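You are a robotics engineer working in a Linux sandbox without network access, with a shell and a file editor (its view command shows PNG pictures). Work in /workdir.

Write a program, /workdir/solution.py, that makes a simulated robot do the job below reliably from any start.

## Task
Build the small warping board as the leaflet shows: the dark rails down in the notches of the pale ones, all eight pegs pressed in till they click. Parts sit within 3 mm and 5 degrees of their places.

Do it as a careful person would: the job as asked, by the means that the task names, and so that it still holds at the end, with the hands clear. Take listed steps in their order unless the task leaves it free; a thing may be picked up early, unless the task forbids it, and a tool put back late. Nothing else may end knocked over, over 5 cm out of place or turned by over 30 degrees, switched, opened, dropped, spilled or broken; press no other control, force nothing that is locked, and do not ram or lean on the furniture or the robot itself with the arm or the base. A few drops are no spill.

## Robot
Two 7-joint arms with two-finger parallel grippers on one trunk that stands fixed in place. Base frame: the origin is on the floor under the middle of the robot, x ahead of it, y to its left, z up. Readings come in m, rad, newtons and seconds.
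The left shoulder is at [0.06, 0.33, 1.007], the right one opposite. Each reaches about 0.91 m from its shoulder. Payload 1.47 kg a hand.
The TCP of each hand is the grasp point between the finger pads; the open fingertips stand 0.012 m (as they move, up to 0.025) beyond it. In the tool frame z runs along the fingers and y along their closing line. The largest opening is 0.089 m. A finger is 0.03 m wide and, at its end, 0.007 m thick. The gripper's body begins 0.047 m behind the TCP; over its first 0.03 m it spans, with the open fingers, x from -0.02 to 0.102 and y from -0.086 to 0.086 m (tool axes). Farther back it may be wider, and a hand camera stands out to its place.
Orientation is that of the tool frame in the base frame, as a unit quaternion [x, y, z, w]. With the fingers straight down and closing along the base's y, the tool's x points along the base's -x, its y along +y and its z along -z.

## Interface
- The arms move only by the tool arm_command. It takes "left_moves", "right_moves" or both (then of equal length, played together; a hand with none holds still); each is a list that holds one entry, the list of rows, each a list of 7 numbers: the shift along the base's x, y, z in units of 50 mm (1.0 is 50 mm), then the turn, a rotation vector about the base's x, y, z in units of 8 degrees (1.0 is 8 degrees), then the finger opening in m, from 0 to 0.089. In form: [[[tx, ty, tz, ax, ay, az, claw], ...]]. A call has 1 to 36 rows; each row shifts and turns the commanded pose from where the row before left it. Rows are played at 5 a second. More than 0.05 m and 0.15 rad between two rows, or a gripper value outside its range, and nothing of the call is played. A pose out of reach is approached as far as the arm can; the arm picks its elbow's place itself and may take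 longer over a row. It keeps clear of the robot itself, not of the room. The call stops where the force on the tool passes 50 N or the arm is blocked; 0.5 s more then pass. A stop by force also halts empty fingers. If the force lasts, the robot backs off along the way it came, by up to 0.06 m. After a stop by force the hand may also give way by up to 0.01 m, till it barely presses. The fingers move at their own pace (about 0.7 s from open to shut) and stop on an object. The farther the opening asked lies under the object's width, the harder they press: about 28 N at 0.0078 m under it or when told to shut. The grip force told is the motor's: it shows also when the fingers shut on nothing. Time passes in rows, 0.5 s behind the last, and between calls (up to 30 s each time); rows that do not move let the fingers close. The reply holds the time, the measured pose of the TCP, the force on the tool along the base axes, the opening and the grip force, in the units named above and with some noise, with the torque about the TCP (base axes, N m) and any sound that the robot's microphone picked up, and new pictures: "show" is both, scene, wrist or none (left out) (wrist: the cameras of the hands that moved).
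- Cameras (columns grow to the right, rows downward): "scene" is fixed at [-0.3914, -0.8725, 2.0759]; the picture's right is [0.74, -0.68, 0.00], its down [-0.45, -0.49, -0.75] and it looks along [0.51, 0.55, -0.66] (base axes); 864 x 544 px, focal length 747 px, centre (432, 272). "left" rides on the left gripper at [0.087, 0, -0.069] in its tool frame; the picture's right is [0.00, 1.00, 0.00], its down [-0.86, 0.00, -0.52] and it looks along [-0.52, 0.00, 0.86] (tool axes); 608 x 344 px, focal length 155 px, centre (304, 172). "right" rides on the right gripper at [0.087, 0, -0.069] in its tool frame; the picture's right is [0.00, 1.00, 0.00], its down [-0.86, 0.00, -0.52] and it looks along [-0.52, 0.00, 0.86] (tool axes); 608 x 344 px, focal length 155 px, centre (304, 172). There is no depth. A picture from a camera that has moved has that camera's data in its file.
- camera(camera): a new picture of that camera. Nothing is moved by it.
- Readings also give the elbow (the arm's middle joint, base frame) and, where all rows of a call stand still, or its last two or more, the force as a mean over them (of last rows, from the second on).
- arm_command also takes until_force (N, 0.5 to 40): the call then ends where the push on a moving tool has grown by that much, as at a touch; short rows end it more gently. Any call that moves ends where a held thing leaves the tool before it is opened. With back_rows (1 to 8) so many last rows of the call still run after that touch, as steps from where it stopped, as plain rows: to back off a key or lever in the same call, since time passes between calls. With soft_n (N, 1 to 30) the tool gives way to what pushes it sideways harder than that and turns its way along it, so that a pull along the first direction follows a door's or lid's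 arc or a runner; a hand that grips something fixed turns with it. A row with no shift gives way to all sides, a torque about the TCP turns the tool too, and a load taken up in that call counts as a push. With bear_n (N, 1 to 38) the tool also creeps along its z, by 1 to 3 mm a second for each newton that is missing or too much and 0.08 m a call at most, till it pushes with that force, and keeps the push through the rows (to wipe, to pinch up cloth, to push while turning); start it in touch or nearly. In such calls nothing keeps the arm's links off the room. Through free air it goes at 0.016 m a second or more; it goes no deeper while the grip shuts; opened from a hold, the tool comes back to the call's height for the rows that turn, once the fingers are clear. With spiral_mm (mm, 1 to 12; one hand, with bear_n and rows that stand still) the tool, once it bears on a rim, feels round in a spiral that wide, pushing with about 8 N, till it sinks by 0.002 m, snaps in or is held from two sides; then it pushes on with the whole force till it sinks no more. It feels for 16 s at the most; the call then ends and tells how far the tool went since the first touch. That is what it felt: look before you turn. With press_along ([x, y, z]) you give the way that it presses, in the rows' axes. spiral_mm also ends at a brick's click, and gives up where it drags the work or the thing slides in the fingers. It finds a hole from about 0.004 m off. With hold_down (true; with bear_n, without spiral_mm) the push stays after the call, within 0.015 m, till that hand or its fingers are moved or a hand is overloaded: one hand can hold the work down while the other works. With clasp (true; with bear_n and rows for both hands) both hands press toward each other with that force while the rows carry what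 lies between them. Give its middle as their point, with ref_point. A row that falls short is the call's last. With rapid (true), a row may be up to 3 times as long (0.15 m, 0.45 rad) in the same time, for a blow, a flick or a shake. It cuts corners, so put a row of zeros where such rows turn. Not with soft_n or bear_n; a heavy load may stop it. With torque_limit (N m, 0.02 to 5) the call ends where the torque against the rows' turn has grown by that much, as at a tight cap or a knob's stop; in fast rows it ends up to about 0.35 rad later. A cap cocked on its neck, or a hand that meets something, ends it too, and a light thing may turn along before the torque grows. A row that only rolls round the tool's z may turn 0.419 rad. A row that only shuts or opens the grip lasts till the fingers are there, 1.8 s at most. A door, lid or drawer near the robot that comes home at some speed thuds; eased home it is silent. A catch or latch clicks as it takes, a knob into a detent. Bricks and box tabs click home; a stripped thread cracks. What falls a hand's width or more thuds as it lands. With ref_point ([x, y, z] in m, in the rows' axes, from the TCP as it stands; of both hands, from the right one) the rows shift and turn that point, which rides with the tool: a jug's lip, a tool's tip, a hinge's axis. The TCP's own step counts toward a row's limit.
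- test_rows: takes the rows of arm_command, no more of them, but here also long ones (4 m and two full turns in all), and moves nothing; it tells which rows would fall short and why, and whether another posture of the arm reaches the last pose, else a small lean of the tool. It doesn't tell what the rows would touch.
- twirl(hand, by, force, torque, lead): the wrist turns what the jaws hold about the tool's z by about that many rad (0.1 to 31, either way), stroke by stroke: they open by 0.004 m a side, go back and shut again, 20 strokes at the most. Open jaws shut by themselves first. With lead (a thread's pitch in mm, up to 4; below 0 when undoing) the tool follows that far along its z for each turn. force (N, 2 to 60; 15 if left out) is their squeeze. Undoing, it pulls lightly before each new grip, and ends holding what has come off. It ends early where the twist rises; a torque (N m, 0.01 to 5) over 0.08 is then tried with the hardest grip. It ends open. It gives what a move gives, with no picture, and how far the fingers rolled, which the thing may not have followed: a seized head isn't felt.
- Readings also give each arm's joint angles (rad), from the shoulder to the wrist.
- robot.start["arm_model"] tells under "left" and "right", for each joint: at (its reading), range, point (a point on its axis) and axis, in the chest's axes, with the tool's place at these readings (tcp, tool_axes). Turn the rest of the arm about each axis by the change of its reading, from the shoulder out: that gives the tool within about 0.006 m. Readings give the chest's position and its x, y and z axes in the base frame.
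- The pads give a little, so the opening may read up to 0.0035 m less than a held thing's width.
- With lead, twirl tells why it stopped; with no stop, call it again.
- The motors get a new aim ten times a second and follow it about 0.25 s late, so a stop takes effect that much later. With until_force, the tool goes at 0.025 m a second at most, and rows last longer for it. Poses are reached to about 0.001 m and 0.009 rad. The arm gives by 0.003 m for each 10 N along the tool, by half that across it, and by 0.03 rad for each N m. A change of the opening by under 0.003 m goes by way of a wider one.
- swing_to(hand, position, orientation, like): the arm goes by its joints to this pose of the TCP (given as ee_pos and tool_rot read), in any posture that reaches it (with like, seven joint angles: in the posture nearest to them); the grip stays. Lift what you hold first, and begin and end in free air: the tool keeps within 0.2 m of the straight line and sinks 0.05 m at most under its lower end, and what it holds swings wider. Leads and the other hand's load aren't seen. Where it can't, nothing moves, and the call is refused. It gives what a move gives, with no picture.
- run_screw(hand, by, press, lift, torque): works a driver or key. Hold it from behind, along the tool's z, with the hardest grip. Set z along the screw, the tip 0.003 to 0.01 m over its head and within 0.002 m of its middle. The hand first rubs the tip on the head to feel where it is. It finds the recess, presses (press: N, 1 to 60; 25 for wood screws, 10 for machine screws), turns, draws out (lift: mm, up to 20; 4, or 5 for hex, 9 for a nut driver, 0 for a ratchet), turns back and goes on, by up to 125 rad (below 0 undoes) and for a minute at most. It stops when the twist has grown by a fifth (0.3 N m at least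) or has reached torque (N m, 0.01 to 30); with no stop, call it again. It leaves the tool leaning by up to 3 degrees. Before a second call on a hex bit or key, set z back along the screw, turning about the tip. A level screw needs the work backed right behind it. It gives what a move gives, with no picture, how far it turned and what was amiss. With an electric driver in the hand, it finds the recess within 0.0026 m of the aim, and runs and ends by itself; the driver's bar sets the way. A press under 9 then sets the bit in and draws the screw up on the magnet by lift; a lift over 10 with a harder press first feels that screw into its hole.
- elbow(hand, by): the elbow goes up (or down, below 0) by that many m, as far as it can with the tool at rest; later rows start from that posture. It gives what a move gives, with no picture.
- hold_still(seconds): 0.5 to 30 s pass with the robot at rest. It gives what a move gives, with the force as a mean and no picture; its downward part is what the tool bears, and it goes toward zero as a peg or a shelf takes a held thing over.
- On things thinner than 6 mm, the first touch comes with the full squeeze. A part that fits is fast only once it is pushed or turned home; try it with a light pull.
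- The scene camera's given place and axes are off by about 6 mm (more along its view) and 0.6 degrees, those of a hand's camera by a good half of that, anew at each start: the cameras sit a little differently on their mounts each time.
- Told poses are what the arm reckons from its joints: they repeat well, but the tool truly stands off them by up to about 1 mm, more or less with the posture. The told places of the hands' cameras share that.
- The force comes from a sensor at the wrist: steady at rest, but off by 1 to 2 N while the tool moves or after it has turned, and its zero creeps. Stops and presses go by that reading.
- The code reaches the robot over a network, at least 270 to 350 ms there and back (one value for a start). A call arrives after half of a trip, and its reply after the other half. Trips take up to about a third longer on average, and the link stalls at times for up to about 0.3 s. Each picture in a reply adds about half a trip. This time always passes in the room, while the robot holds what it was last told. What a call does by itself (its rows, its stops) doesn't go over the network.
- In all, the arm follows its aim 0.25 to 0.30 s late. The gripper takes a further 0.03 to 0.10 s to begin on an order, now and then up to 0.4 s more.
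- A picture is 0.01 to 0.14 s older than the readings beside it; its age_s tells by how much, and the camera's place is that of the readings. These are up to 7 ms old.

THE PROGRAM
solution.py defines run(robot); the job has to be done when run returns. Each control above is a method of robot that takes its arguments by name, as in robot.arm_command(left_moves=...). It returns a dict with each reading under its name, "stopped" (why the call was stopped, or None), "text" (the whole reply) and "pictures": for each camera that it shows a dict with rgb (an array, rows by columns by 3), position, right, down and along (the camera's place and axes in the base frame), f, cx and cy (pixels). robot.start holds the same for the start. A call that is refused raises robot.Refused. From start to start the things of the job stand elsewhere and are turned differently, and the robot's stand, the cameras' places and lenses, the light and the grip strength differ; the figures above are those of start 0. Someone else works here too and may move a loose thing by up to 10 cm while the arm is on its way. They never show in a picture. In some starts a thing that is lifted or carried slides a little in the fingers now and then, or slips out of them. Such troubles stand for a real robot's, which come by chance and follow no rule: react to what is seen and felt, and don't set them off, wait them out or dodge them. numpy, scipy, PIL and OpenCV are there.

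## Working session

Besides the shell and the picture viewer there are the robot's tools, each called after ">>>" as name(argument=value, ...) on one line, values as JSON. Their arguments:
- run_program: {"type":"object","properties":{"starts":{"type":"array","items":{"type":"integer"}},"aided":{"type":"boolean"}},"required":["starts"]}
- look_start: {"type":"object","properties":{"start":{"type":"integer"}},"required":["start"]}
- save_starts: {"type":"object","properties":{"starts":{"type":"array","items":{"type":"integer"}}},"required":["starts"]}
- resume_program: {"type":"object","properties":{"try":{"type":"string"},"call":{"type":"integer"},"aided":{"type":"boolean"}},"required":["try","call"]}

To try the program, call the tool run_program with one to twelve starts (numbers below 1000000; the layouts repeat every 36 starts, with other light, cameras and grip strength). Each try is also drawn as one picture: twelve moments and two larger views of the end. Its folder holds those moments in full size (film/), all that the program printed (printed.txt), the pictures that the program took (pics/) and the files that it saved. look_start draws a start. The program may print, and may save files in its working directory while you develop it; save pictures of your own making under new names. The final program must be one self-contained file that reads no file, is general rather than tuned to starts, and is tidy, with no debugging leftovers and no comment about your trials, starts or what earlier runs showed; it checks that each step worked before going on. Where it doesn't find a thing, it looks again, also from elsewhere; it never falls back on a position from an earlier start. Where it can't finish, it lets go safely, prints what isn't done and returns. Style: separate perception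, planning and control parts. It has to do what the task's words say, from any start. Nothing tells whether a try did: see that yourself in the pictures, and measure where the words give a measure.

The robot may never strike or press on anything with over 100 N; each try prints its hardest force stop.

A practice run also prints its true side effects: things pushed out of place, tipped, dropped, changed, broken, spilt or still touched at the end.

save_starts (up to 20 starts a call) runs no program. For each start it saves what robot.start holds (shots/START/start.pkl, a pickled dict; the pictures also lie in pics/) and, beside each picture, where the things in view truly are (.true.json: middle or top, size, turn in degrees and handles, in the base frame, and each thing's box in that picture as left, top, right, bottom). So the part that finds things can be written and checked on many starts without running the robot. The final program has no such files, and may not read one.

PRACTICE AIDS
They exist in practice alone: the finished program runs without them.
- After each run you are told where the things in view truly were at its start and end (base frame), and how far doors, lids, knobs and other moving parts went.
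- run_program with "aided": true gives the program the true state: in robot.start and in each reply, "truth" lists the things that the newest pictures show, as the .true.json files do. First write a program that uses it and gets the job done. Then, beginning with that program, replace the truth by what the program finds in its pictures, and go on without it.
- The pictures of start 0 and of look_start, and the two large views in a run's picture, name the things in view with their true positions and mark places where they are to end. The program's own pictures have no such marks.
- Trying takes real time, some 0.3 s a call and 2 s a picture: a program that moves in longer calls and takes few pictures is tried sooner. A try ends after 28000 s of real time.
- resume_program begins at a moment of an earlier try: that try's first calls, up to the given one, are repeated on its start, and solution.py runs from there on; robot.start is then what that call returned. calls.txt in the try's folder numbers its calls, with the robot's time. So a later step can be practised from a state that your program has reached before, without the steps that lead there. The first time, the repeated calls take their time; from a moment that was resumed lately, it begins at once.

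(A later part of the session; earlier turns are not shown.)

```bash
sed -n 520,1060p /workdir/solution.py
```

```text
    @classmethod
    def layer(cls, views, name, z, known=()):
        """How much each cell at height z looks like `name` where neither fingers nor known bodies hide it."""
        least, total, count = np.ones_like(cls.X), np.zeros_like(cls.X), np.zeros_like(cls.X)
        for view in views:
            pixels, seen = view.project(cls.points(z))
            seen &= view.sample(view.looks_like["black"] + view.silhouettes(known), pixels) < 0.5
            values = view.sample(view.looks_like[name], pixels)
            least = np.where(seen, np.minimum(least, values), least)
            total += seen * values
            count += seen
        return ((count > 0) * (least + total / np.maximum(count, 1)) / 2).astype(np.float32)

    @classmethod
    def bars(cls, layer, length, width, count, step=5 * DEG):
        """The best (score, x, y, yaw) of bars of that size which stand out in a layer."""
        reach = int((np.hypot(length, width) / 2 + 0.02) / cls.CELL)
        x, y = np.mgrid[-reach:reach + 1, -reach:reach + 1] * cls.CELL

        def inside(x, y, yaw, margin):
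            c, s = np.cos(yaw), np.sin(yaw)
            return (np.abs(c * x + s * y) < length / 2 + margin) & (np.abs(c * y - s * x) < width / 2 + margin)

        yaws, scores = np.arange(0, np.pi, step), []
        for yaw in yaws:
            bar, border = inside(x, y, yaw, 0), inside(x, y, yaw, 0.014) & ~inside(x, y, yaw, 0.002)
            scores.append(cv2.filter2D(layer, -1, bar / bar.sum() - 0.5 * border / border.sum(),
                                       borderType=cv2.BORDER_CONSTANT))
        score, best_yaw, found = np.max(scores, 0), yaws[np.argmax(scores, 0)], []
        for _ in range(count):
            cell = np.unravel_index(score.argmax(), score.shape)
            found.append((float(score[cell]), cls.X[cell], cls.Y[cell], best_yaw[cell]))
            score[inside(cls.X - cls.X[cell], cls.Y - cls.Y[cell], best_yaw[cell], 0.005)] = -1
        return found


Load = namedtuple("Load", "hand body pose origin")  # pose: in the tool's frame; origin: the body as it lay
Area = namedtuple("Area", "pose half_size")  # a rectangle on the table
CONFIRMED = 0.5  # share of a body's edges that have to agree with a picture
PAD_MIDDLE = np.array([0, 0, 0.006])


class Bench:
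    """What is known of the table and the things on it."""

    def __init__(self):
        self.calibration = {hand: Calibration() for hand in SIDE}
        self.table_z = 0.75
        self.table_limits = None
        self.leaflet = None
        self.rails = [Body(kind, Pose()) for kind in ("pale", "pale", "dark", "dark")]
        self.stand = Body("stand", Pose())
        self.sockets = [Hole(self.stand, x, y) for x, y in STAND_SOCKETS]
        self.holes = [Hole(rail, sign * (NOTCH_AT["dark"] if rail.kind == "dark" else INNER_HOLE_AT), 0)
                      for rail in reversed(self.rails) for sign in (-1, 1)]
        self.pegs = [Body("peg", Pose(socket.seat), self.stand) for socket in self.sockets]
        self.frame = []  # the rails that are joined to each other
        self.fastened = []  # the pegs that have clicked
        self.lost = []  # the things whose places are not known
        self.load = None

    @property
    def bodies(self):
        return [body for body in self.rails + [self.stand] + self.pegs if body not in self.lost]

    @property
    def resting(self):
        return [body for body in self.bodies if not (self.load and self.load.body is body)]

    @property
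    def rail_z(self):
        return self.table_z + RAIL_HEIGHT / 2

    def of_kind(self, kind):
        return [rail for rail in self.rails if rail.kind == kind]

    def with_pegs(self, body):
        return [body] + [peg for peg in self.pegs if peg.holder is body]

    def peg_in(self, hole):
        return next((peg for peg in self.with_pegs(hole.holder)[1:]
                     if np.linalg.norm(peg.pose.p - hole.seat) < 0.015), None)

    def group_of(self, body):
        """The things that move together with the body; the first one bears the others."""
        root = body.holder or body
        return [part for member in (self.frame if root in self.frame else [root]) for part in self.with_pegs(member)]

    def groups(self, bodies):
        return [group for body in bodies if (group := self.group_of(body))[0] is body]

    def lies_flat(self, body):
        """Whether the body lies level on the table itself."""
        height = body.bar.p[2] - BAR_SIZE[body.kind][2] / 2 - self.table_z
        return np.linalg.norm(body.bar.R[:, 2] - UP) < 1e-4 and abs(height) < 1e-5

    def lose(self, body):
        self.lost += [part for part in self.group_of(body) if part not in self.lost]

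    def relocate(self, body, pose):
        motion = pose @ body.pose.inverse()
        for part in self.group_of(body):
            part.pose = motion @ part.pose

    def level_off(self, body, tolerance):
        """Takes a body to lie flat on the table if both its ends are that near to doing so."""
        length, _, height = BAR_SIZE[body.kind]
        ends = body.bar([(-length / 3, 0, 0), (length / 3, 0, 0)])
        if ends[:, 2].max() < self.table_z + height / 2 + tolerance:
            self.relocate(body, lying_pose(body.kind, body.bar.p, body.bar.yaw, self.table_z))

    def view(self, hand, picture, tool):
        return View(hand, picture, tool, self.calibration[hand], self.table_z)

    # ---- first acquaintance -------------------------------------------------

    def discover(self, views):
        """Finds the table and the rails roughly; tells whether all four were there."""
        def overlap(z):
            layers = np.array([[TopMap.layer([view], kind, z) for kind in RAIL_LENGTH] for view in views])
            layers = layers[:, :, TopMap.X[:, 0] > views[0].camera.p[0]]
            return layers.min(0).sum() / max(layers.max(0).sum(), 1)

        self.table_z = max(np.arange(0.70, 0.83, 0.005), key=overlap) - 0.013
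        self.lost = self.rails + self.with_pegs(self.stand)
        choices = [views] + [[view] for view in views]
        if not all(any(self.search(chosen, rail, spans=(6, 5)) for chosen in choices) for rail in self.rails):
            return False
        self.table_z = float(np.median([rail.pose.p[2] for rail in self.rails])) - RAIL_HEIGHT / 2
        for rail in self.rails:
            self.level_off(rail, np.inf)
        fit(views, self.rails, self.rails, [sliding([rail]) for rail in self.rails], (7, 5))
        return True

    def calibrate(self, views):
        """Finds the cameras' errors and the table's height; tells whether all views agree."""
        everything = Freedom([0, 0, 0.01, 0, 0, 0], self.bodies, Pose())
        freedoms = [everything, *(sliding([rail]) for rail in self.rails), *map(arm_play, views)]
        for hand in SIDE:
            own = [view for view in views if view.hand == hand]
            freedoms += [Freedom([0.003] * 3 + [0.006] * 3, views=own, mount=True), LensFreedom(own)]
        fit(views, self.rails, self.bodies, freedoms, (9, 4, 2, 2))
        self.table_z = self.rails[0].pose.p[2] - RAIL_HEIGHT / 2
        self.calibration.update({view.hand: view.calibration() for view in views})
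        checks = [fit([view], self.rails, self.bodies, [], (2,)).values() for view in views]
        return all(sum(a.count for a in check) > 0.6 * sum(a.expected for a in check) for check in checks)

    def measure_surroundings(self, views):
        """Finds the usable part of the table, and the leaflet by its print."""
        corners = np.vstack([body.corners() for body in self.bodies])
        low, high = corners.min(0), corners.max(0)
        xs, ys = TopMap.X[:, 0], TopMap.Y[0]
        known = [self._hidden_cells(view) for view in views]
        top = np.all([(TopMap.layer([view], "table", self.table_z) > 0.3) | hidden
                      for view, hidden in zip(views, known)], 0)
        off_table = top[:, (ys > low[1]) & (ys < high[1])].mean(1) < 0.6
        near = xs[off_table & (xs < low[0] + 0.03)].max(initial=xs[0])
        off_table = top[(xs > near + 0.01) & (xs < near + 0.08)].mean(0) < 0.5
        right = ys[off_table & (ys < low[1] + 0.03)].max(initial=low[1] - 0.1)
        self.table_limits = np.array([(near, right), (max(high[0], near + 0.35), high[1] + 0.02)])

        view, hidden = max(zip(views, known), key=lambda pair: pair[0].camera.p[1])
        printed = (TopMap.layer([view], "wood", self.table_z) > 0.7) & ~hidden
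        printed &= (TopMap.X > near + 0.15) & (TopMap.Y > right + 0.05) & (TopMap.Y < high[1] + 0.15)
        printed = cv2.morphologyEx(printed.astype(np.uint8), cv2.MORPH_OPEN, np.ones((3, 3))) > 0
        if printed.any():
            front = TopMap.X[printed].min()
            span = TopMap.Y[printed & (TopMap.X < front + 0.08)]
            self.leaflet = Area(Pose((front + 0.065, (span.min() + span.max()) / 2, self.table_z)),
                                np.array([0.1, np.ptp(span) / 2 + 0.03]))

    def _hidden_cells(self, view):
        """The cells of the table that the view does not show, or only beside or behind known things."""
        pixels, seen = view.project(TopMap.points(self.table_z))
        return ~seen | (view.sample(view.silhouettes(self.bodies), pixels) > 0)

    def _on_print(self, points):
        """Whether the points lie where the leaflet's drawings of the parts show."""
        if not self.leaflet:
            return np.zeros(points.shape[:-1], bool)
        (depth, width), local = self.leaflet.half_size, self.leaflet.pose.local(points)
        return (local[..., 0] > 0.03 - depth) & (np.abs(local[..., 1]) < width)

    # ---- keeping track ------------------------------------------------------

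    def track(self, views):
        """Refines the poses of the things in the views; gives those seen, and those plainly not in place."""
        before = {body: body.pose for body in self.resting}
        groups = self.groups(self.resting)
        freedoms = [sliding(group) if self.lies_flat(group[0]) else tumbling(group[0]) for group in groups]
        play = 0.00005 if len(self.frame) == 4 else 0.0005
        freedoms += [sliding(self.with_pegs(rail), play, 10 * play) for rail in self.frame]
        carrier = next((view for view in views if self.load and self.load.hand == view.hand), None)
        freedoms += [arm_play(view, [self.load.body] if view is carrier else []) for view in views]
        if carrier:
            self._search_load(carrier)
            freedoms.append(self._play_in_fingers(carrier))
        agreement = fit(views, self.bodies, self.bodies, freedoms)
        agrees = {body: result.share > CONFIRMED and result.count > (10 if body.kind == "peg" else 30)
                  for body, result in agreement.items()}
        seen, gone = [], [body for body in self.resting if body.holder is None and self._is_gone(body, agreement)]
        for group in groups:
            is_near = len(views) > 1 or min(np.linalg.norm(body.bar.p - views[0].camera.p) for body in group) < 0.3
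            if is_near and any(agrees[body] and (body.holder or body) not in gone for body in group):
                self.level_off(group[0], 0.004)
                seen += group
            else:
                for body in group:
                    body.pose = before[body]
        if carrier and agrees[self.load.body]:
            self.load = self.load._replace(pose=carrier.tool.inverse() @ self.load.body.pose)
            seen.append(self.load.body)
        return seen, gone

    def _is_gone(self, body, agreement):
        """Whether a body is plainly not in its place; its pegs vouch for it only if none of them is amiss."""
        own, *pegs = (agreement[part] for part in self.with_pegs(body))
        vouched = any(peg.share >= 0.25 for peg in pegs) and all(peg.share > 0.1 for peg in pegs if peg.expected > 40)
        return own.expected > 80 and own.share < 0.25 and not vouched

    def _grip_frame(self, view):
        """A frame on the held body's axis between the pads, with x along it and y along the closing line."""
        bar = self.load.body.bar
        across = unit(np.cross(bar.R[:, 0], view.tool.R[:, 1]))
        return Pose(bar(bar.local(view.tool(PAD_MIDDLE)) * (1, 0, 0)),
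                    np.stack([bar.R[:, 0], np.cross(across, bar.R[:, 0]), across], 1))

    def _play_in_fingers(self, view):
        along, across, tip = (0.0004, 0.0002, 0.015) if self.load.body.kind == "peg" else (0.002, 0.003, 0.05)
        return Freedom([along, 0.0003, across, 0.003, tip, 0.003], [self.load.body], self._grip_frame(view))

    def _search_load(self, view):
        """Puts the held body where it fits the view best, in case it slid in the fingers.

        A peg's end shows how it tilts, but not how far it stands out.
        """
        body, best = self.load.body, (-np.inf, None)
        expected = body.pose = view.tool @ self.load.pose
        grip = self._grip_frame(view)
        shifts = ([0], [0]) if body.kind == "peg" else (range(-3, 4), range(3))
        for slide in sorted(itertools.product(*shifts, range(-2, 3)), key=np.linalg.norm):
            body.pose = expected.turned(0.12 * slide[2] * grip.R[:, 1], grip.p)
            body.pose = body.pose.shifted(0.007 * slide[0] * grip.R[:, 0] - 0.006 * slide[1] * UP)
            result = fit([view], [body], self.bodies, [self._play_in_fingers(view)], (9, 4, 2))[body]
            score = result.count * result.share * (1 - 0.07 * np.linalg.norm(slide))
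            if score > best[0]:
                best = (score, body.pose)
                if (result.share > 0.65 and result.count > 10) or (body.kind == "peg" and result.ends < 4):
                    break
        body.pose = best[1]

    # ---- finding things again -----------------------------------------------

    def search(self, views, body, spans=(6, 3, 2)):
        """Looks all over the views for a lost body and what goes with it; tells whether it was found."""
        group, old = self.group_of(body), body.pose
        scene, best = self.bodies + group, (0, old, None)
        for guess, holder in self._guesses(views, body):
            self.relocate(body, guess)
            if holder:
                freedom = Freedom([0, 0, 0.002, 0.03, 0.03, 0], group, guess.raised(TENON_LENGTH / 2))
            else:
                fit(views, group, scene, [sliding(group, 0.02, 0.1)], (8, 4))
                freedom = sliding(group) if len(group) > 1 or body is self.stand else tumbling(body)
            results = fit(views, group, scene, [freedom], spans).values()
            count = sum(result.count for result in results)
            share = sum(r.share * r.expected for r in results) / max(sum(r.expected for r in results), 1)
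            plausible = count > 30 and (holder or self._can_rest(body)) if body.kind == "peg" else count > 60
            score = count * share * (1.2 if holder else 1)
            if plausible and share > CONFIRMED and score > best[0]:
                best = (score, body.pose, holder)
        self.relocate(body, best[1])
        body.holder = best[2]
        if best[0]:
            self.lost = [part for part in self.lost if part not in group]
        return best[0] > 0

    def _can_rest(self, peg):
        """Whether a loose peg is borne by the table or a thing, sinks into neither, and is no drawing."""
        axis = peg.pose(np.outer(np.linspace(TENON_LENGTH, PEG_LENGTH - 0.005, 8), UP))
        gap = min([box_distance(other.pose.local(axis), BOUNDS[other.kind][None]) for other in self.resting]
                  + [axis[:, 2].min() - self.table_z - 0.001])
        return 0.002 < gap < 0.013 + 0.01 * abs(peg.pose.R[2, 2]) and not self._on_print(peg.bar.p)

    def _guesses(self, views, body):
        """(pose, holder) wherever the colours suggest that the body may be."""
        kind, (length, width, height) = body.kind, BAR_SIZE[body.kind]
        guesses, standing = [], [peg for peg in self.resting if peg.kind == kind and peg.holder]
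        for support in self.table_z + np.array([0, 0.011, 0.022] if kind == "peg" else [0]):
            layer = TopMap.layer(views, kind, support + height * {"peg": 0.5, "stand": 1}.get(kind, 0.75), standing)
            if kind == "stand":
                layer = np.minimum(layer + TopMap.layer(views, "peg", support + height), 1)
            if kind == "peg":
                layer[self._on_print(TopMap.points(support))] = 0
            for score, x, y, yaw in TopMap.bars(layer, length, width, 4):
                yaw = body.bar.yaw + wrap(yaw - body.bar.yaw, np.pi)
                if score > 0.25:
                    guesses += [(lying_pose(kind, (x, y), yaw + turn, support), None)
                                for turn in ([0, np.pi] if kind == "peg" else [0])]
        twins = [other.bar for other in self.resting if other.kind == kind and other.holder is None]
        guesses = [(pose, None) for pose, _ in guesses
                   if not any(np.abs(twin.local((pose @ BAR[kind])([(-0.04, 0, 0), (0.04, 0, 0)]))[:, :2]
                                     / (length / 2 + 0.02, 0.012)).max() < 1 for twin in twins)]
        return guesses + (self._upright_guesses(views, standing) if kind == "peg" else [])

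    def _upright_guesses(self, views, known):
        """(pose, holder) for a peg in any empty hole, or on its tip where its colour shows at all heights."""
        column = np.min([TopMap.layer(views, "peg", self.table_z + z, known) for z in (0.05, 0.07, 0.09)], 0)
        spots = [(x, y) for score, x, y, _ in TopMap.bars(column, 0.015, 0.015, 2, np.pi) if score > 0.25]
        return [(Pose((*spot, self.table_z + z)), None) for spot in spots for z in (0, RAIL_HEIGHT)] + [
            (Pose(hole.seat), hole.holder) for hole in self.sockets + self.holes
            if hole.holder not in self.lost and not self.peg_in(hole)]


# =============================================================================
# Planning: reach, clearance, the board's site, and the next step
# =============================================================================

FINGER_TIP = 0.0245  # how far the fingertips stand beyond the TCP
CAMERA_MOUNT = np.array([0.087, 0, -0.069])
OPENING = {"pale": 0.052, "dark": 0.052, "peg": 0.028}
PEG_GRIP_HEIGHT = 0.075
HOVER = 0.025  # the room under a carried peg, in case it slides in the fingers
PEG_LEANS = np.array([15, 25, 35, 45]) * DEG
BOARD_HALF_SIZE = np.array([RAIL_LENGTH["pale"], RAIL_LENGTH["dark"]]) / 2

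NUDGE = 0.012  # how far one stroke of the fingertips rolls a peg
NUDGES = np.array([(0, 1, 0), (1, 0, 0), (3, 0, 0), (7, 0, 0)])  # in that unit, along and across the peg

# The steps. Grip and touch are poses of the tool in the body's frame; a shift goes up or down first.
Carry = namedtuple("Carry", "body hand grip target joins")
Drag = namedtuple("Drag", "body hand touch shift")
Slide = namedtuple("Slide", "body hand grip shift")
Insert = namedtuple("Insert", "body hand grip hole")
Press = namedtuple("Press", "body hand touch")


class Reach:
    """Where the arms can bring their tools."""

    def __init__(self, start):
        model = start["arm_model"]
        self.shoulder = {hand: np.add(start["chest position"], model[hand]["point"][0]) for hand in SIDE}
        joints = np.array(model["right"]["point"])
        self.length = np.linalg.norm(joints[3] - joints[0]) + np.linalg.norm(joints[4] - joints[3])
        wrist_to_tool = np.array(model["right"]["tcp"]) - joints[5]
        self.wrist_back = abs(wrist_to_tool @ model["right"]["axis"][6])
        self.wrist_aside = np.sqrt(wrist_to_tool @ wrist_to_tool - self.wrist_back ** 2)

    def radius(self, hand, points):
        return np.linalg.norm((points - self.shoulder[hand])[..., :2], axis=-1)

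    def outward(self, hand, point):
        return bearing(point - self.shoulder[hand])

    def give(self, hand, point):
        """The way that a tool yields to a push from below: round its shoulder."""
        line = unit(point - self.shoulder[hand])
        return unit(UP - line[2] * line)

    def slack(self, hand, tool):
        """How much farther the arm could stretch; below zero if it cannot take the pose."""
        if abs(wrap(tool_yaw(tool) - self.outward(hand, tool.p))) > 125 * DEG:
            return -1.0
        line = tool.p - self.wrist_back * tool.R[:, 2] - self.shoulder[hand]
        across = np.linalg.norm(line @ tool.R[:, :2])
        return self.length - 0.008 - np.hypot(line @ tool.R[:, 2], across - self.wrist_aside)

    def wrist(self, tool):
        return tool((-self.wrist_aside, 0, -self.wrist_back))

    def wrist_bend(self, hand, tool):
        """The least bend of the wrist while the tool turns about the vertical; near zero the wrist folds over."""
        lean = np.arccos(np.clip(-tool.R[2, 2], -1, 1))
        line = self.wrist(tool_pose(tool.p, self.outward(hand, tool.p), lean)) - self.shoulder[hand]
        return np.arcsin(min(np.linalg.norm(line) / self.length, 1)) + np.arcsin(unit(line)[2]) - lean


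def tool_yaw(tool):
    return wrap(bearing(tool.R[:, 1]) + np.pi / 2)


def hand_boxes(opening):
    """The fingers, knuckles, body, camera and wrist as boxes in the tool's frame."""
    half = opening / 2
    finger = np.array([[(-0.015, half, -0.012), (0.015, half + 0.007, FINGER_TIP)],
                       [(-0.012, half, -0.012), (0.012, half + 0.014, 0.015)],
                       [(-0.017, half, -0.030), (0.017, half + 0.023, -0.012)],
                       [(-0.017, half, -0.075), (0.017, half + 0.053, -0.030)]])
    rest = [[(-0.022, -0.052, -0.077), (0.040, 0.052, -0.045)],
            [(0.060, -0.022, -0.130), (0.125, 0.022, -0.047)],
            [(-0.045, -0.055, -0.190), (0.075, 0.055, -0.077)],
            [(-0.135, -0.100, -0.310), (0.060, 0.100, -0.190)]]
    return np.concatenate([finger, finger * (1, -1, 1), rest])


def lattice(low, high, spacing):
    axes = [np.linspace(a, b, int(np.ceil((b - a) / spacing)) + 1) for a, b in zip(low, high)]
    return np.stack(np.meshgrid(*axes), -1).reshape(-1, len(axes))


CLOUDS = {kind: lattice(*BOUNDS[kind], 0.0101) for kind in BOXES}
CLOUDS["peg"] = np.vstack([circle_samples(z * UP, PEG_RADIUS, 8)[:, :3] for z in np.linspace(0, PEG_LENGTH, 10)])


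class Space:
    """The obstacles on the table, as points."""

    def __init__(self, bench, without=()):
        self.table_z = bench.table_z
        clouds = [body.pose(CLOUDS[body.kind]) for body in bench.resting if body not in without]
        if bench.leaflet:
            depth, width = bench.leaflet.half_size
            y, z = lattice((-width, 0), (width, 0.28), 0.015).T
            clouds.append(bench.leaflet.pose(np.stack([0.65 * z - depth, y, z], 1)))
        self.points = np.vstack(clouds + [np.empty((0, 3))])

    def _clearance(self, pose, boxes):
        points = pose.local(self.points)
        near = ((points > boxes.min((0, 1)) - 0.03) & (points < boxes.max((0, 1)) + 0.03)).all(1)
        return min(box_distance(points[near], boxes), 0.03)

    def hand_clearance(self, tool, opening):
        boxes = hand_boxes(opening)
        lowest = tool.p[2] + (boxes[-4:] * tool.R[2]).min(1).sum(1).min()
        return min(self._clearance(tool, boxes), lowest - self.table_z)

    def body_clearance(self, kind, pose):
        return self._clearance(pose, BOUNDS[kind][None])


def footprint(kind, pose):
    bar = pose @ BAR[kind]
    size = BAR_SIZE[kind]
    return Area(Pose.level(bar.p, bar.yaw), np.array([max(size[0] * np.hypot(*bar.R[:2, 0]), size[1]), size[1]]) / 2)


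def gap_between(a, b):
    """The gap between two areas along the side that parts them best; below zero if they overlap."""
    axes = np.hstack([a.pose.R[:2, :2], b.pose.R[:2, :2]])
    extents = np.concatenate([a.half_size, b.half_size]) @ np.abs(axes.T @ axes)
    return (np.abs((a.pose.p - b.pose.p)[:2] @ axes) - extents).max()


def slots(site, kind):
    """The two places of that kind of rail in a board whose middle is the site."""
    if kind == "pale":
        return [site @ Pose((0, sign * NOTCH_AT["dark"], 0)) for sign in (1, -1)]
    return [site @ Pose.level((sign * NOTCH_AT["pale"], 0, 0), np.pi / 2) for sign in (1, -1)]


def reversed_rail(pose):
    return pose @ Pose.level((0, 0, 0), np.pi)


def joints(kind, pose):
    return pose([(-NOTCH_AT[kind], 0, 0), (NOTCH_AT[kind], 0, 0)])


def offset_from(rail, slot):
    """How far the rail's joints are from their places in a slot, whichever way round it lies."""
    own, wanted = joints(rail.kind, rail.pose), joints(rail.kind, slot)
    return min(np.linalg.norm(own - ends, axis=1).max() for ends in (wanted, wanted[::-1]))


def peg_tool(tip, yaw, lean):
    """The tool that holds an upright peg whose tip is at that point."""
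    tool = tool_pose(tip + PEG_GRIP_HEIGHT * UP, yaw, lean)
    return tool.shifted(-tool.R @ PAD_MIDDLE)


def fingertip_tool(spot, yaw, lean):
    """The tool whose shut fingers have their lowest edge on the spot."""
    tool = tool_pose(spot, yaw, lean)
    return tool.shifted(-tool.R @ (-0.014 * np.sign(lean), 0, FINGER_TIP))


def upright_tool(tool, in_hand, tip):
    """The tool pose nearest to the given one that holds a peg upright with its tip at that point."""
    axis = (tool @ in_hand).R[:, 2]
    tool = tool.turned(unit(np.cross(axis, UP)) * np.arccos(np.clip(axis[2], -1, 1)))
    return tool.shifted(tip - tool(in_hand.p))


def side_grips(kind):
    """(cost, tool in the body's frame) for the ways to hold a lying body by its sides."""
    leans, places = ((0, 25, 45, 52), (-0.018, -0.005, 0.01, -0.03)) if kind == "peg" else (
        (0, 15, 30, 42), np.arange(-3, 4) * 0.025)
    for lean, along, yaw in itertools.product(np.array(leans) * DEG, places, (0, np.pi)):
        lowest = FINGER_TIP * np.cos(lean) + 0.015 * np.sin(lean)
        tool = tool_pose((along - 0.007 * np.sin(lean) * np.cos(yaw), 0, lowest + 0.0018 - BAR_SIZE[kind][2] / 2),
                         yaw, lean)
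        cost = 60 * abs(along - places[0]) + lean if kind == "peg" else (lean / (22 * DEG)) ** 2 + (along / 0.025) ** 2
        yield cost, BAR[kind] @ tool


def cheapest(options):
    return min(options, key=lambda option: option[0], default=(np.inf, None))


class Planner:
    """Chooses the next step from the state of the bench, and the ways to carry it out."""

    def __init__(self, bench, reach):
        self.bench, self.reach = bench, reach
        self.troubles = []  # (hand, tool pose) where something went wrong
        self.home = None  # where the board lay before it was slid aside

    def next_step(self):
        """The next step in the leaflet's order, or None if there is none."""
        return self.peg_step() if len(self.bench.frame) == 4 else self.rail_step()

    # ---- ways through the air -----------------------------------------------

    def route(self, hand, start, goal, opening):
        """Poses that lead to the goal as low as is safe: up, across and down."""
        space = Space(self.bench)
        load = self.bench.load if self.bench.load and self.bench.load.hand == hand else None

        def room(tool):
            free = min(space.hand_clearance(tool, opening), 0.012 + self.reach.slack(hand, tool))
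            if load:
                held = Body(load.body.kind, tool @ load.pose)
                free = min(free, space.body_clearance(held.kind, held.pose),
                           held.corners()[:, 2].min() - space.table_z)
            return free

        def least_room(way, enough):
            least = 1.0
            for a, b in zip(way, way[1:]):
                length = np.linalg.norm(b.p - a.p) + 0.15 * np.linalg.norm(rotation_vector(b.R @ a.R.T))
                for share in np.linspace(0, 1, int(length / 0.012) + 2):
                    least = min(least, room(a.toward(b, share)))
                    if least <= enough:
                        return least
            return least

        outward = self.reach.outward(hand, (start.p + goal.p) / 2)
        turn = wrap(tool_yaw(goal) - outward) - wrap(tool_yaw(start) - outward)
        best = (-np.inf, None)
        for height in np.arange(min(start.p[2], goal.p[2]), max(start.p[2], goal.p[2]) + 0.16, 0.012):
```

```bash
sed -n 1060,1560p /workdir/solution.py
```

```text
        for height in np.arange(min(start.p[2], goal.p[2]), max(start.p[2], goal.p[2]) + 0.16, 0.012):
            up, over = (pose.at_height(max(pose.p[2], height)) for pose in (start, goal))
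            middle = up.turned(turn / 2 * UP).toward(over.turned(-turn / 2 * UP), 0.5)
            bend = self.reach.wrist_bend(hand, middle)
            if folds := not load and abs(turn) > 1.5 and bend < 0.35:
                middle = middle.turned(0.6 * (bend - 0.6) * middle.R[:, 1])
            for detour in (0, -0.04, 0.04, -0.09):
                way = [up, middle.shifted(detour * heading(outward)), over]
                free = least_room(way, best[0] + 0.001)
                if load and detour < 0:  # what slips out near the table's edge may roll off
                    free = min(free, 0.1 * (way[1].p[0] - self.bench.table_limits[0, 0] - 0.03))
                if free > best[0] + 0.001:
                    best = (free, way if detour or folds or abs(turn) > 2.5 else way[::2])
                if best[0] > 0.009:
                    return [pose for pose in best[1] if min(np.linalg.norm(pose.p - end.p)
                                                           for end in (start, goal)) > 1e-6
                            or pose is way[1]] + [goal]
        return best[1] + [goal]

    # ---- the site -----------------------------------------------------------

    def margin_on_table(self, area):
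        extent = np.abs(area.pose.R[:2, :2]) @ area.half_size
        low, high = self.bench.table_limits
        return min((area.pose.p[:2] - extent - low).min(), (high - area.pose.p[:2] - extent).min())

    def gap_to_fixtures(self, area):
        fixtures = [footprint("stand", self.bench.stand.pose)] + [self.bench.leaflet] * bool(self.bench.leaflet)
        return min(gap_between(area, fixture) for fixture in fixtures)

    def sits_in(self, rail, slot, tolerance):
        return self.bench.lies_flat(rail) and offset_from(rail, slot) < tolerance

    def board(self):
        """The middle of the two pale rails."""
        first, second = self.bench.of_kind("pale")
        skew = wrap(second.pose.yaw - first.pose.yaw, np.pi)
        return Pose.level((first.pose.p + second.pose.p) / 2, first.pose.yaw + skew / 2)

    def crossings(self):
        """The two places of dark rails across the pale rails' notches, as those lie now."""
        first, second = (joints("pale", rail.pose) for rail in self.bench.of_kind("pale"))
        if (first[1] - first[0]) @ (second[1] - second[0]) < 0:
            second = second[::-1]
        return [Pose.level((a + b) / 2, bearing(b - a)) for a, b in zip(first, second)]

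    def joined_rails(self):
        """The dark rails that lie in the notches of both pale rails."""
        return [rail for rail in self.bench.of_kind("dark")
                if any(self.sits_in(rail, slot, 0.003) for slot in self.crossings())]

    def _strain(self, points):
        """For each hand and point, a cost that grows as the arm has to stretch."""
        radii = np.array([self.reach.radius(hand, np.array(points)) for hand in SIDE])
        return (np.maximum(radii - 0.72, 0) / 0.1) ** 2 + 20 * (radii > 0.845)

    def _site_cost(self, site):
        area = Area(site, BOARD_HALF_SIZE)
        margin, gap = self.margin_on_table(area), self.gap_to_fixtures(area)
        if margin < 0.006 or gap < 0.012:
            return np.inf
        cost = 2 * ramp(margin, 0.05, 0) + ramp(gap, 0.04, 0)
        holes = site([(x * sx, NOTCH_AT["dark"] * sy, 0) for x in (NOTCH_AT["pale"], INNER_HOLE_AT)
                      for sx in (-1, 1) for sy in (-1, 1)])
        sockets = [socket.seat for socket in self.bench.sockets]
        strain = np.maximum(self._strain(sockets)[:, :, None], self._strain(holes)[:, None]).min(0)
        cost += 0.6 * strain[linear_sum_assignment(strain)].sum()
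        places = slots(site, "pale")
        cost += sum(1.5 * (max(min(self.reach.radius(hand, slot.p) for hand in SIDE) - 0.70, 0) / 0.05) ** 2
                    for slot in places)
        cost += sum(1.5 for rail in self.bench.of_kind("pale")
                    if not any(self.sits_in(rail, slot, 0.001) for slot in places))
        cost += sum(1.5 for rail in self.bench.of_kind("dark")
                    if gap_between(area, footprint("dark", rail.pose)) < 0.008)
        return cost

    def choose_site(self):
        """The place for the board that needs few moves and little stretching, or None."""
        pales, space = self.bench.of_kind("pale"), Space(self.bench, self.bench.rails)
        sites = [slot for rail in pales if self.bench.lies_flat(rail) for slot in slots(rail.pose, "pale")]
        for site in sites:
            if all(any(self.sits_in(rail, slot, 0.012) for slot in slots(site, "pale")) for rail in pales):
                if np.isfinite(self._site_cost(site)) and self._is_workable(site, space, 0.003):
                    return site
        near = self.bench.table_limits[0, 0]
        sites += [Pose.level((x, y, self.bench.rail_z), yaw * DEG)
                  for x in np.arange(near + 0.118, near + 0.22, 0.012)
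                  for y in np.arange(-0.3, 0.3, 0.02) for yaw in (90, 80, 100, 70, 110)]
        costs = np.array([self._site_cost(site) for site in sites])
        for index in np.argsort(costs)[:np.isfinite(costs).sum()]:
            if self._is_workable(sites[index], space, 0.009):
                return sites[index]
        return None

    # ---- taking things and laying them down ---------------------------------

    def _is_workable(self, site, space, margin):
        """Whether for each rail's place a hand has that much reach and room to spare."""
        return all(any(self.reach.slack(hand, slot @ grip) > margin
                       and space.hand_clearance(slot @ grip, OPENING[kind]) > margin
                       for _, grip in side_grips(kind) if abs(grip.p[0]) < NOTCH_AT[kind] / 2 for hand in SIDE)
                   for kind in RAIL_LENGTH for slot in slots(site, kind))

    def _tool_cost(self, space, hand, tool, opening):
        slack = self.reach.slack(hand, tool)
        known_room = max(self.reach.shoulder["left"][1] + 0.11, self.bench.table_limits[1, 1] + 0.05)
        if slack < 0 or self.reach.wrist(tool)[1] > known_room:
            return np.inf
        if (free := space.hand_clearance(tool, opening)) < 0.002:
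            return np.inf
        twist = wrap(tool_yaw(tool) - self.reach.outward(hand, tool.p))
        troubles = sum(other == hand and np.linalg.norm((pose.p - tool.p)[:2]) < 0.04
                       and np.linalg.norm(pose.R - tool.R) < 0.3 for other, pose in self.troubles)
        return 2 * ramp(slack, 0.03, 0) + 4 * ramp(free, 0.010, 0) + 0.25 * twist ** 2 + troubles ** 2

    def best_yaw(self, space, hand, tool, axis_point):
        """(cost, tool) after the best turn of a tool that holds a peg about the peg's upright axis."""
        straight = self.reach.outward(hand, axis_point) - tool_yaw(tool)
        tools = [tool.turned((straight + turn * DEG) * UP, axis_point) for turn in range(-120, 121, 12)]
        return cheapest((self._tool_cost(space, hand, turned, OPENING["peg"]), turned) for turned in tools
                        if self.reach.slack(hand, turned.raised(TENON_LENGTH + HOVER)) > -0.002)

    def _pickups(self, body, pose, hands=SIDE):
        """(cost, hand, grip) for the ways to take the body if it were at that pose."""
        space = Space(self.bench, [body])
        if body.kind == "peg" and pose.R[2, 2] > 0.98:
            options = [(cost + 2 * lean, hand, pose.inverse() @ tool) for hand in hands for lean in PEG_LEANS
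                       for cost, tool in [self.best_yaw(space, hand, peg_tool(pose.p, 0, lean), pose.p)] if tool]
        else:
            options = [(cost + self._tool_cost(space, hand, pose @ grip, OPENING[body.kind]), hand, grip)
                       for cost, grip in side_grips(body.kind) for hand in hands]
        return [option for option in options if np.isfinite(option[0])]

    def _carry(self, body, pickups, place, joins, space):
        """(cost, step) that takes the body to the place in one grip."""
        targets = [place] if body.kind == "peg" else [place, reversed_rail(place)]
        return cheapest((cost + self._tool_cost(space, hand, target @ grip, OPENING[body.kind])
                         + 0.5 * abs(wrap((target @ BAR[body.kind]).yaw - body.bar.yaw)),
                         Carry(body, hand, grip, target, joins))
                        for cost, hand, grip in pickups for target in targets)

    def _park(self, body, site, toward, leads_on):
        """A step that lays the body on a free place (off the site, if given) for which leads_on(place) holds."""
        pickups = self._pickups(body, body.pose)
        if not pickups:
            return None
        others = [footprint(other.kind, other.pose) for other in self.bench.resting
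                  if other is not body and other.holder is None] + [Area(site, BOARD_HALF_SIZE)] * bool(site)
        places = [Body(body.kind, lying_pose(body.kind, point, yaw, self.bench.table_z))
                  for point in lattice(*self.bench.table_limits, 0.025)
                  for yaw in np.arange(12 if body.kind == "peg" else 6) * np.pi / 6]
        places.sort(key=lambda place: np.linalg.norm(place.bar.p - body.bar.p) + np.linalg.norm(place.bar.p - toward.p)
                    + 0.1 * abs(wrap(place.bar.yaw - toward.yaw, np.pi)) + 0.3 * self._strain([place.bar.p]).min())
        space = Space(self.bench, [body])
        for place in places:
            area = footprint(body.kind, place.pose)
            if (self.margin_on_table(area) > (0.05 if body.kind == "peg" else 0.01)
                    and self.gap_to_fixtures(area) > 0.02 and all(gap_between(area, other) > 0.02 for other in others)):
                cost, step = self._carry(body, pickups, place.pose, False, space)
                if np.isfinite(cost) and leads_on(place.pose):
                    return step
        return None

    def _touch(self, body, spots, leans):
        """(cost, hand, tool) that sets the shut fingertips on one of the spots on a body, preferably its middle."""
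        space, touches = Space(self.bench, [body]), []
        for hand, spot, turn, lean in itertools.product(SIDE, spots, range(-90, 91, 15), np.array(leans) * DEG):
            tool = fingertip_tool(spot, self.reach.outward(hand, spot) + turn * DEG, lean)
            aside = np.linalg.norm((spot - body.bar.p)[:2])
            cost = self._tool_cost(space, hand, tool.raised(0.003), 0) + (aside / 0.04) ** 2 + lean
            touches.append((cost, hand, tool))
        return cheapest(touches)

    def _drag(self, body):
        """A pull with the fingertips on a rail that no hand can grip, to where one can."""
        space, (length, _, height) = Space(self.bench, [body]), BAR_SIZE[body.kind]
        spots = [(x, 0, height / 2) for x in (0, -0.02, 0.02, -0.055, 0.055, -0.088, 0.088) if abs(x) < length / 2]
        cost, hand, tool = self._touch(body, body.bar(spots), (25, 45))
        if not np.isfinite(cost):
            return None
        options = []
        for stroke, angle in itertools.product((0.03, 0.05, 0.08, 0.12), range(0, 360, 20)):
            way = np.outer(np.arange(stroke, 0, -0.015), heading(angle * DEG))
            place = body.pose.shifted(way[0])
            area = footprint(body.kind, place)
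            if (self.margin_on_table(area) > -0.001 and self.gap_to_fixtures(area) > 0.015
                    and all(np.isfinite(self._tool_cost(space, hand, tool.shifted(shift).raised(0.003), 0))
                            for shift in way)):
                bumps = sum(space.body_clearance(body.kind, body.pose.shifted(shift)) < 0.003 for shift in way)
                grip_cost = min(cheapest(self._pickups(body, place))[0], 30)
                options.append((grip_cost + 8 * bumps + 20 * (self.reach.radius(hand, place.p) + stroke / 2),
                                Drag(body, hand, body.pose.inverse() @ tool, way[0] - 0.004 * UP)))
        return cheapest(options)[1]

    # ---- rails --------------------------------------------------------------

    def _park_rail(self, rail, site, slot):
        later = Space(self.bench, self.bench.rails if site else [rail])
        return self._park(rail, site, slot, lambda place: np.isfinite(
            self._carry(rail, self._pickups(rail, place), slot, False, later)[0])) or self._drag(rail)

    def _fill(self, site, rails, places, joins):
        """The step that brings one of the rails to one of the places, or clears the way for it."""
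        options = []
        for rail in rails:
            pickups, space = self._pickups(rail, rail.pose), Space(self.bench, [rail])
            for slot in places:
                in_way = [other for other in self.bench.rails if other is not rail
                          and (rail.kind, other.kind) != ("dark", "pale")
                          and gap_between(footprint(rail.kind, slot), footprint(other.kind, other.pose)) < 0.008]
                cost, step = self._carry(rail, pickups, slot, joins, space)
                cost = min(cost, 50) + 100 * len(in_way) + 10 * np.linalg.norm(slot.p - rail.pose.p)
                options.append((cost, step if cost < 50 else None, rail, slot, in_way))
        for _, step, rail, slot, in_way in sorted(options, key=lambda option: option[0]):
            if in_way:
                rail = in_way[0]
                slot = min(slots(site, rail.kind), key=lambda place: np.linalg.norm(place.p - rail.pose.p))
            step = step or self._park_rail(rail, site if in_way else None, slot)
            if step:
                return step
        return None

    def rail_step(self):
        """The next step toward the frame; a rail that lies on top of others goes first."""
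        joined, pales = self.joined_rails(), self.bench.of_kind("pale")
        site = self.board() if joined else self.choose_site()
        if site is None:
            return None
        rails = [rail for rail in pales if not joined
                 and not any(self.sits_in(rail, slot, 0.0015) for slot in slots(site, "pale"))]
        if rails:
            places = [slot for slot in slots(site, "pale")
                      if not any(self.sits_in(rail, slot, 0.0015) for rail in pales)]
        else:
            rails = [rail for rail in self.bench.of_kind("dark") if rail not in joined]
            places = [slot for slot in self.crossings() if not any(self.sits_in(rail, slot, 0.003) for rail in joined)]
        joins = rails != pales
        top = max(self.bench.rails, key=lambda rail: rail.pose.p[2])
        if top.pose.p[2] < self.bench.rail_z + 0.003:
            return self._fill(site, rails, places, joins)
        if top in rails:
            return self._fill(site, [top], places, joins)
        return self._park_rail(top, site, slots(site, top.kind)[0])

    def joint_target(self, rail, rough):
        """The exact place near a rough one where the rail fits the pale rails as they lie now."""
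        if rail.kind == "dark":
            places = slots(self.board(), "dark")
        else:
            other = next(pale for pale in self.bench.of_kind("pale") if pale is not rail)
            places = [other.pose @ Pose((0, sign * 2 * NOTCH_AT["dark"], 0)) for sign in (1, -1)]
        place = min(places, key=lambda pose: np.linalg.norm(pose.p - rough.p))
        return place if place.R[:, 0] @ rough.R[:, 0] > 0 else reversed_rail(place)

    def seating_tool(self, tool, heights):
        """The tool that holds a dark rail's joints at those heights, lining up the one now nearest to a rim.

        A joint meets rims twice: as it enters its notch, and again halfway down.
        """
        held = tool @ self.bench.load.pose
        joint = min(joints("dark", held), key=lambda point: abs(wrap(point[2] - self.bench.rail_z, RAIL_HEIGHT / 2)))
        _, notch, rail = cheapest((np.linalg.norm(notch - joint), notch, rail)
                                  for rail in self.bench.of_kind("pale") for notch in joints("pale", rail.pose))
        square = Pose.level(notch, held.yaw + wrap(rail.pose.yaw - held.yaw, np.pi / 2))
        tilt = rotation([0, (heights[0] - heights[1]) / (2 * NOTCH_AT["dark"]), 0])
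        return square @ Pose(np.mean(heights) * UP - held.local(joint), tilt) @ self.bench.load.pose.inverse()

    # ---- pegs ---------------------------------------------------------------

    def open_holes(self):
        """The holes without a fastened peg; those at the corners come first."""
        return [hole for hole in self.bench.holes if self.bench.peg_in(hole) not in self.bench.fastened]

    def seated_tool(self, hand, tool, in_hand, hole, space):
        """(cost, tool) for the best pose of a tool whose peg is home in the hole."""
        return self.best_yaw(space, hand, upright_tool(tool, in_hand, hole.seat), hole.seat)

    def vantage(self, hand, above):
        """A pose near one above a hole, from which the held peg shows against the table inside the frame."""
        board, space = self.board(), Space(self.bench)
        shoulder = (above @ self.bench.load.pose)(TENON_LENGTH * UP)
        sight = shoulder - above(CAMERA_MOUNT)
        backdrop = shoulder + sight * (board.p[2] - shoulder[2]) / min(sight[2], -0.1)
        for limits in np.array([(0.06, 0.02, 1), (0.03, 0.0, 1), (0.075, 0.035, 1)]):
            tool = above.shifted(board(np.clip(board.local(backdrop), -limits, limits)) - backdrop)
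            if (np.isfinite(self._tool_cost(space, hand, tool, OPENING["peg"]))
                    and space.body_clearance("peg", tool @ self.bench.load.pose) > 0.01):
                return tool
        return above

    def _insert(self, peg, pose, holes, hands=SIDE):
        """(cost, step) that takes the peg, if it were at that pose, to one of the holes in one grip."""
        space = Space(self.bench, [peg])
        return cheapest((cost + self.seated_tool(hand, pose @ grip, grip.inverse(), hole, space)[0],
                         Insert(peg, hand, grip, hole))
                        for cost, hand, grip in self._pickups(peg, pose, hands) if grip.R[2, 2] < -np.cos(48 * DEG)
                        for hole in holes)

    def _stray_peg_step(self, peg, due):
        """A step for a peg that stands loose in a hole of the board, or lies about."""
        if peg.holder:
            cost, hand, tool = self._touch(peg, [peg.pose(PEG_LENGTH * UP)], (0, 15, 25, 35, 45))
            possible = np.isfinite(cost) and any(self.bench.peg_in(hole) is peg for hole in due)
            return Press(peg, hand, peg.pose.inverse() @ tool) if possible else None
        holes = [hole for hole in due if not self.bench.peg_in(hole)]
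        cost, step = self._insert(peg, peg.pose, holes)
        if np.isfinite(cost):
            return step
        holes += [socket for socket in self.bench.sockets if not self.bench.peg_in(socket)]
        cost, step = self._insert(peg, peg.pose, holes)
        if np.isfinite(cost):
            return step
        return self._park(peg, self.board(), Pose(self.board().p),
                          lambda place: np.isfinite(self._insert(peg, place, holes)[0])) or self._free(peg)

    def peg_step(self):
        """The next peg and its hole, such that the pegs left can still reach the holes left."""
        holes = self.open_holes()
        due = [hole for hole in holes if hole.holder.kind == holes[0].holder.kind]
        pegs = self.bench.with_pegs(self.bench.stand)[1:]
        for peg in self.bench.pegs:
            if peg not in pegs + self.bench.fastened + self.bench.lost and (step := self._stray_peg_step(peg, due)):
                return step
        if not pegs:
            return None
        if step := self._slide_home():
            return step
        seats = [hole.seat for hole in holes]
        strain = np.maximum(self._strain([peg.pose.p for peg in pegs])[:, :, None], self._strain(seats)[:, None])
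        options = []
        for (h, hand), (i, peg), (j, hole) in itertools.product(enumerate(SIDE), enumerate(pegs), enumerate(holes)):
            if hole in due and not self.bench.peg_in(hole):
                rest = np.delete(np.delete(strain.min(0), i, 0), j, 1)
                cost = (strain[h, i, j] + rest[linear_sum_assignment(rest)].sum()
                        + 8 * np.linalg.norm(peg.pose.p - self.board().p) + 2 * self.reach.radius(hand, peg.pose.p)
                        - 3 * np.linalg.norm(hole.seat - self.bench.stand.pose.p))
                options.append((cost, hand, peg, hole))
        best = (np.inf, None)
        for cost, hand, peg, hole in sorted(options, key=lambda option: option[0]):
            if cost + 2 > best[0]:
                break
            handling, step = self._insert(peg, peg.pose, [hole], [hand])
            best = cheapest([best, (cost + handling, step)])
        return best[1]

    # ---- freeing a peg that has rolled where no hand can grip it -------------

    def _strokes(self, space, peg, pose, move):
        """(cost, step) for the strokes that would move a peg at that pose along or across its axis.

        Fingertips slide along a peg, so they push it by its end; across its axis it rolls under them.
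        """
        bar, (along, across, _) = pose @ BAR["peg"], np.sign(move)
        if along:
            spots = [(-along * (PEG_LENGTH / 2 + 0.012), 0, -PEG_RADIUS)]
            turns, shift = (90, 270, 75, 105, 255, 285), bar.R @ (NUDGE * move + (0.005 * along, 0, 0.003))
        else:
            spots = [(x, across * y, PEG_RADIUS) for y in (-0.005, 0, 0.003) for x in (-0.01, 0.018, -0.038)]
            turns, shift = range(0, 360, 30), bar.R @ (0, 2.5 * NUDGE * across, -0.004)
        for (rank, spot), turn, lean, hand in itertools.product(enumerate(spots), turns, (0, 25, 45), SIDE):
            tool, cost = fingertip_tool(bar(spot), bar.yaw + turn * DEG, lean * DEG), 0
            for share in np.linspace(0, 1, 4):
                if np.isfinite(cost):
                    cost = max(cost, self._tool_cost(space, hand, tool.shifted(share * shift), 0))
            if np.isfinite(cost):
                yield cost + 0.3 * rank + lean * DEG, Drag(peg, hand, pose.inverse() @ tool, shift)

    def _nudge(self, peg):
        """The first of the fewest strokes that bring a lying peg to where a hand can grip it."""
        space = Space(self.bench, [peg])

        def pose_at(cell):
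            return peg.pose.shifted(Pose.level((0, 0, 0), peg.bar.yaw)(NUDGE * cell))

        def room(cell):
            return (self.margin_on_table(footprint("peg", pose_at(cell))) - 0.02,
                    space.body_clearance("peg", pose_at(cell)) - 0.004)

        start = np.zeros(3, int)
        needed = np.minimum(room(start), 0) - 0.002
        queue, visited = [(start, None)], {tuple(start)}
        for cell, first in itertools.islice(queue, 200):
            for move in np.vstack([NUDGES, -NUDGES]):
                way = np.linspace(cell + move, cell, np.abs(move).sum(), endpoint=False)
                if (tuple(cell + move) not in visited and all((room(place) > needed).all() for place in way)
                        and any(self._strokes(space, peg, pose_at(cell), move))):
                    step = first or cheapest(self._strokes(space, peg, peg.pose, move))[1]
                    if self._pickups(peg, pose_at(cell + move)):
                        return step
                    visited.add(tuple(cell + move))
                    queue.append((cell + move, step))
        return None

    def _slide(self, shifts, helps):
        """A step that slides the whole board by the first of the shifts after which helps() holds."""
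        bench, board, pose = self.bench, self.board(), self.bench.frame[0].pose
        strays = [footprint("peg", peg.pose) for peg in bench.resting if peg.kind == "peg" and not peg.holder]
        grips = [(rail, *pickup) for rail in bench.frame for pickup in self._pickups(rail, rail.pose)]

        def room(shift):
            area = Area(board.shifted(shift), BOARD_HALF_SIZE)
            return [self.margin_on_table(area), self.gap_to_fixtures(area)] + [
                gap_between(footprint(rail.kind, rail.pose.shifted(shift)), stray)
                for rail in bench.frame for stray in strays]

        needed = np.minimum(room(np.zeros(3)), 0.008) - 0.002
        for shift in shifts:
            if all((room(share * shift) > needed).all() for share in np.linspace(1, 0, 15)):
                bench.relocate(bench.frame[0], pose.shifted(shift))
                cost, step = cheapest(
                    (cost + self._tool_cost(Space(bench, [rail]), hand, rail.pose @ grip, OPENING[rail.kind]),
                     Slide(rail, hand, grip, shift)) for rail, cost, hand, grip in (grips if helps() else ()))
                bench.relocate(bench.frame[0], pose)
                if np.isfinite(cost):
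                    return step
        return None

    def _free(self, peg):
        """A stroke that moves the peg or, failing that, a slide that takes the board out of the way."""
        self.home = self.home or self.board()
        near = sorted(lattice((-0.06, -0.24, 0), (0.06, 0.12, 0), 0.0151), key=np.linalg.norm)[1:]
        far = sorted(lattice((-0.015, -0.24, 0), (0.015, -0.06, 0), 0.061), key=np.linalg.norm)
        return (self._nudge(peg) or self._slide(near, lambda: cheapest(self._pickups(peg, peg.pose))[0] < 5)
                or self._slide(far, lambda: self._nudge(peg)))

    def _slide_home(self):
        """A slide that takes the board back if it lies well aside."""
        shift = (self.home or self.board()).p - self.board().p
        return self._slide([share * shift for share in (1, 0.8, 0.6) if np.linalg.norm(shift) > 0.025], lambda: True)


# =============================================================================
# Control: moving one arm
# =============================================================================

FAST, STEADY, SLOW = 0.04, 0.025, 0.005  # metres per row
MAX_ROWS, ROW_SHIFT, ROW_TURN = 36, 0.05, 8 * DEG


class Setback(Exception):
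    """A step did not go as planned; the job has to take stock before it goes on."""


class Arm:
    """Moves one hand to poses and keeps its newest readings."""

    def __init__(self, robot, hand):
        self.robot, self.hand = robot, hand
        self.reply = robot.start
        self.error = Pose()
        self.opening = WIDEST_OPENING
        self.held_width = None
        self.clicked = False  # whether a click was heard since the fingers last shut
        self._aim = self.told

    @property
    def told(self):
        turn = Rotation.from_quat(self.reply[f"{self.hand}_tool_rot"])
        return Pose(self.reply[f"{self.hand}_ee_pos"], turn.as_matrix())

    @property
    def pose(self):
        """The tool's pose, corrected by what the hand's camera last showed."""
        return Pose(self.told.p + self.error.p, self.error.R @ self.told.R)

    @property
    def gap(self):
        return self.reply[f"{self.hand}_finger_gap"]

    @property
    def joints(self):
        return self.reply[f"{self.hand}_joint angles"]

    @property
    def is_twisted(self):
        """Whether the upper arm or the forearm has rolled over, which brings joints near their limits."""
        return abs(self.joints[2]) > 1.5 or abs(self.joints[4]) > 2

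    @property
    def was_cut_short(self):
        return bool(self.reply["stopped"]) or "out of reach" in self.reply["text"]

    def correct(self, told, seen):
        self.error = Pose(seen.p - told.p, seen.R @ told.R.T)

    def _call(self, control, **arguments):
        try:
            self.reply = getattr(self.robot, control)(**arguments)
        except self.robot.Refused as refusal:
            self._aim = self.told
            raise Setback(f"the robot refused a move: {refusal}") from refusal
        self.clicked |= any(word in str(self.reply.get("heard")) for word in ("snap", "click"))
        if self.was_cut_short or control != "arm_command" or "bear_n" in arguments:
            self._aim = self.told
        if self.held_width and (self.gap < self.held_width - 0.005 or "left the tool" in str(self.reply["stopped"])):
            self.held_width = None
            raise Setback(f"a part slipped out of the {self.hand} hand")

    def _rest(self, count):
        return [[0.0] * 6 + [self.opening]] * count
```

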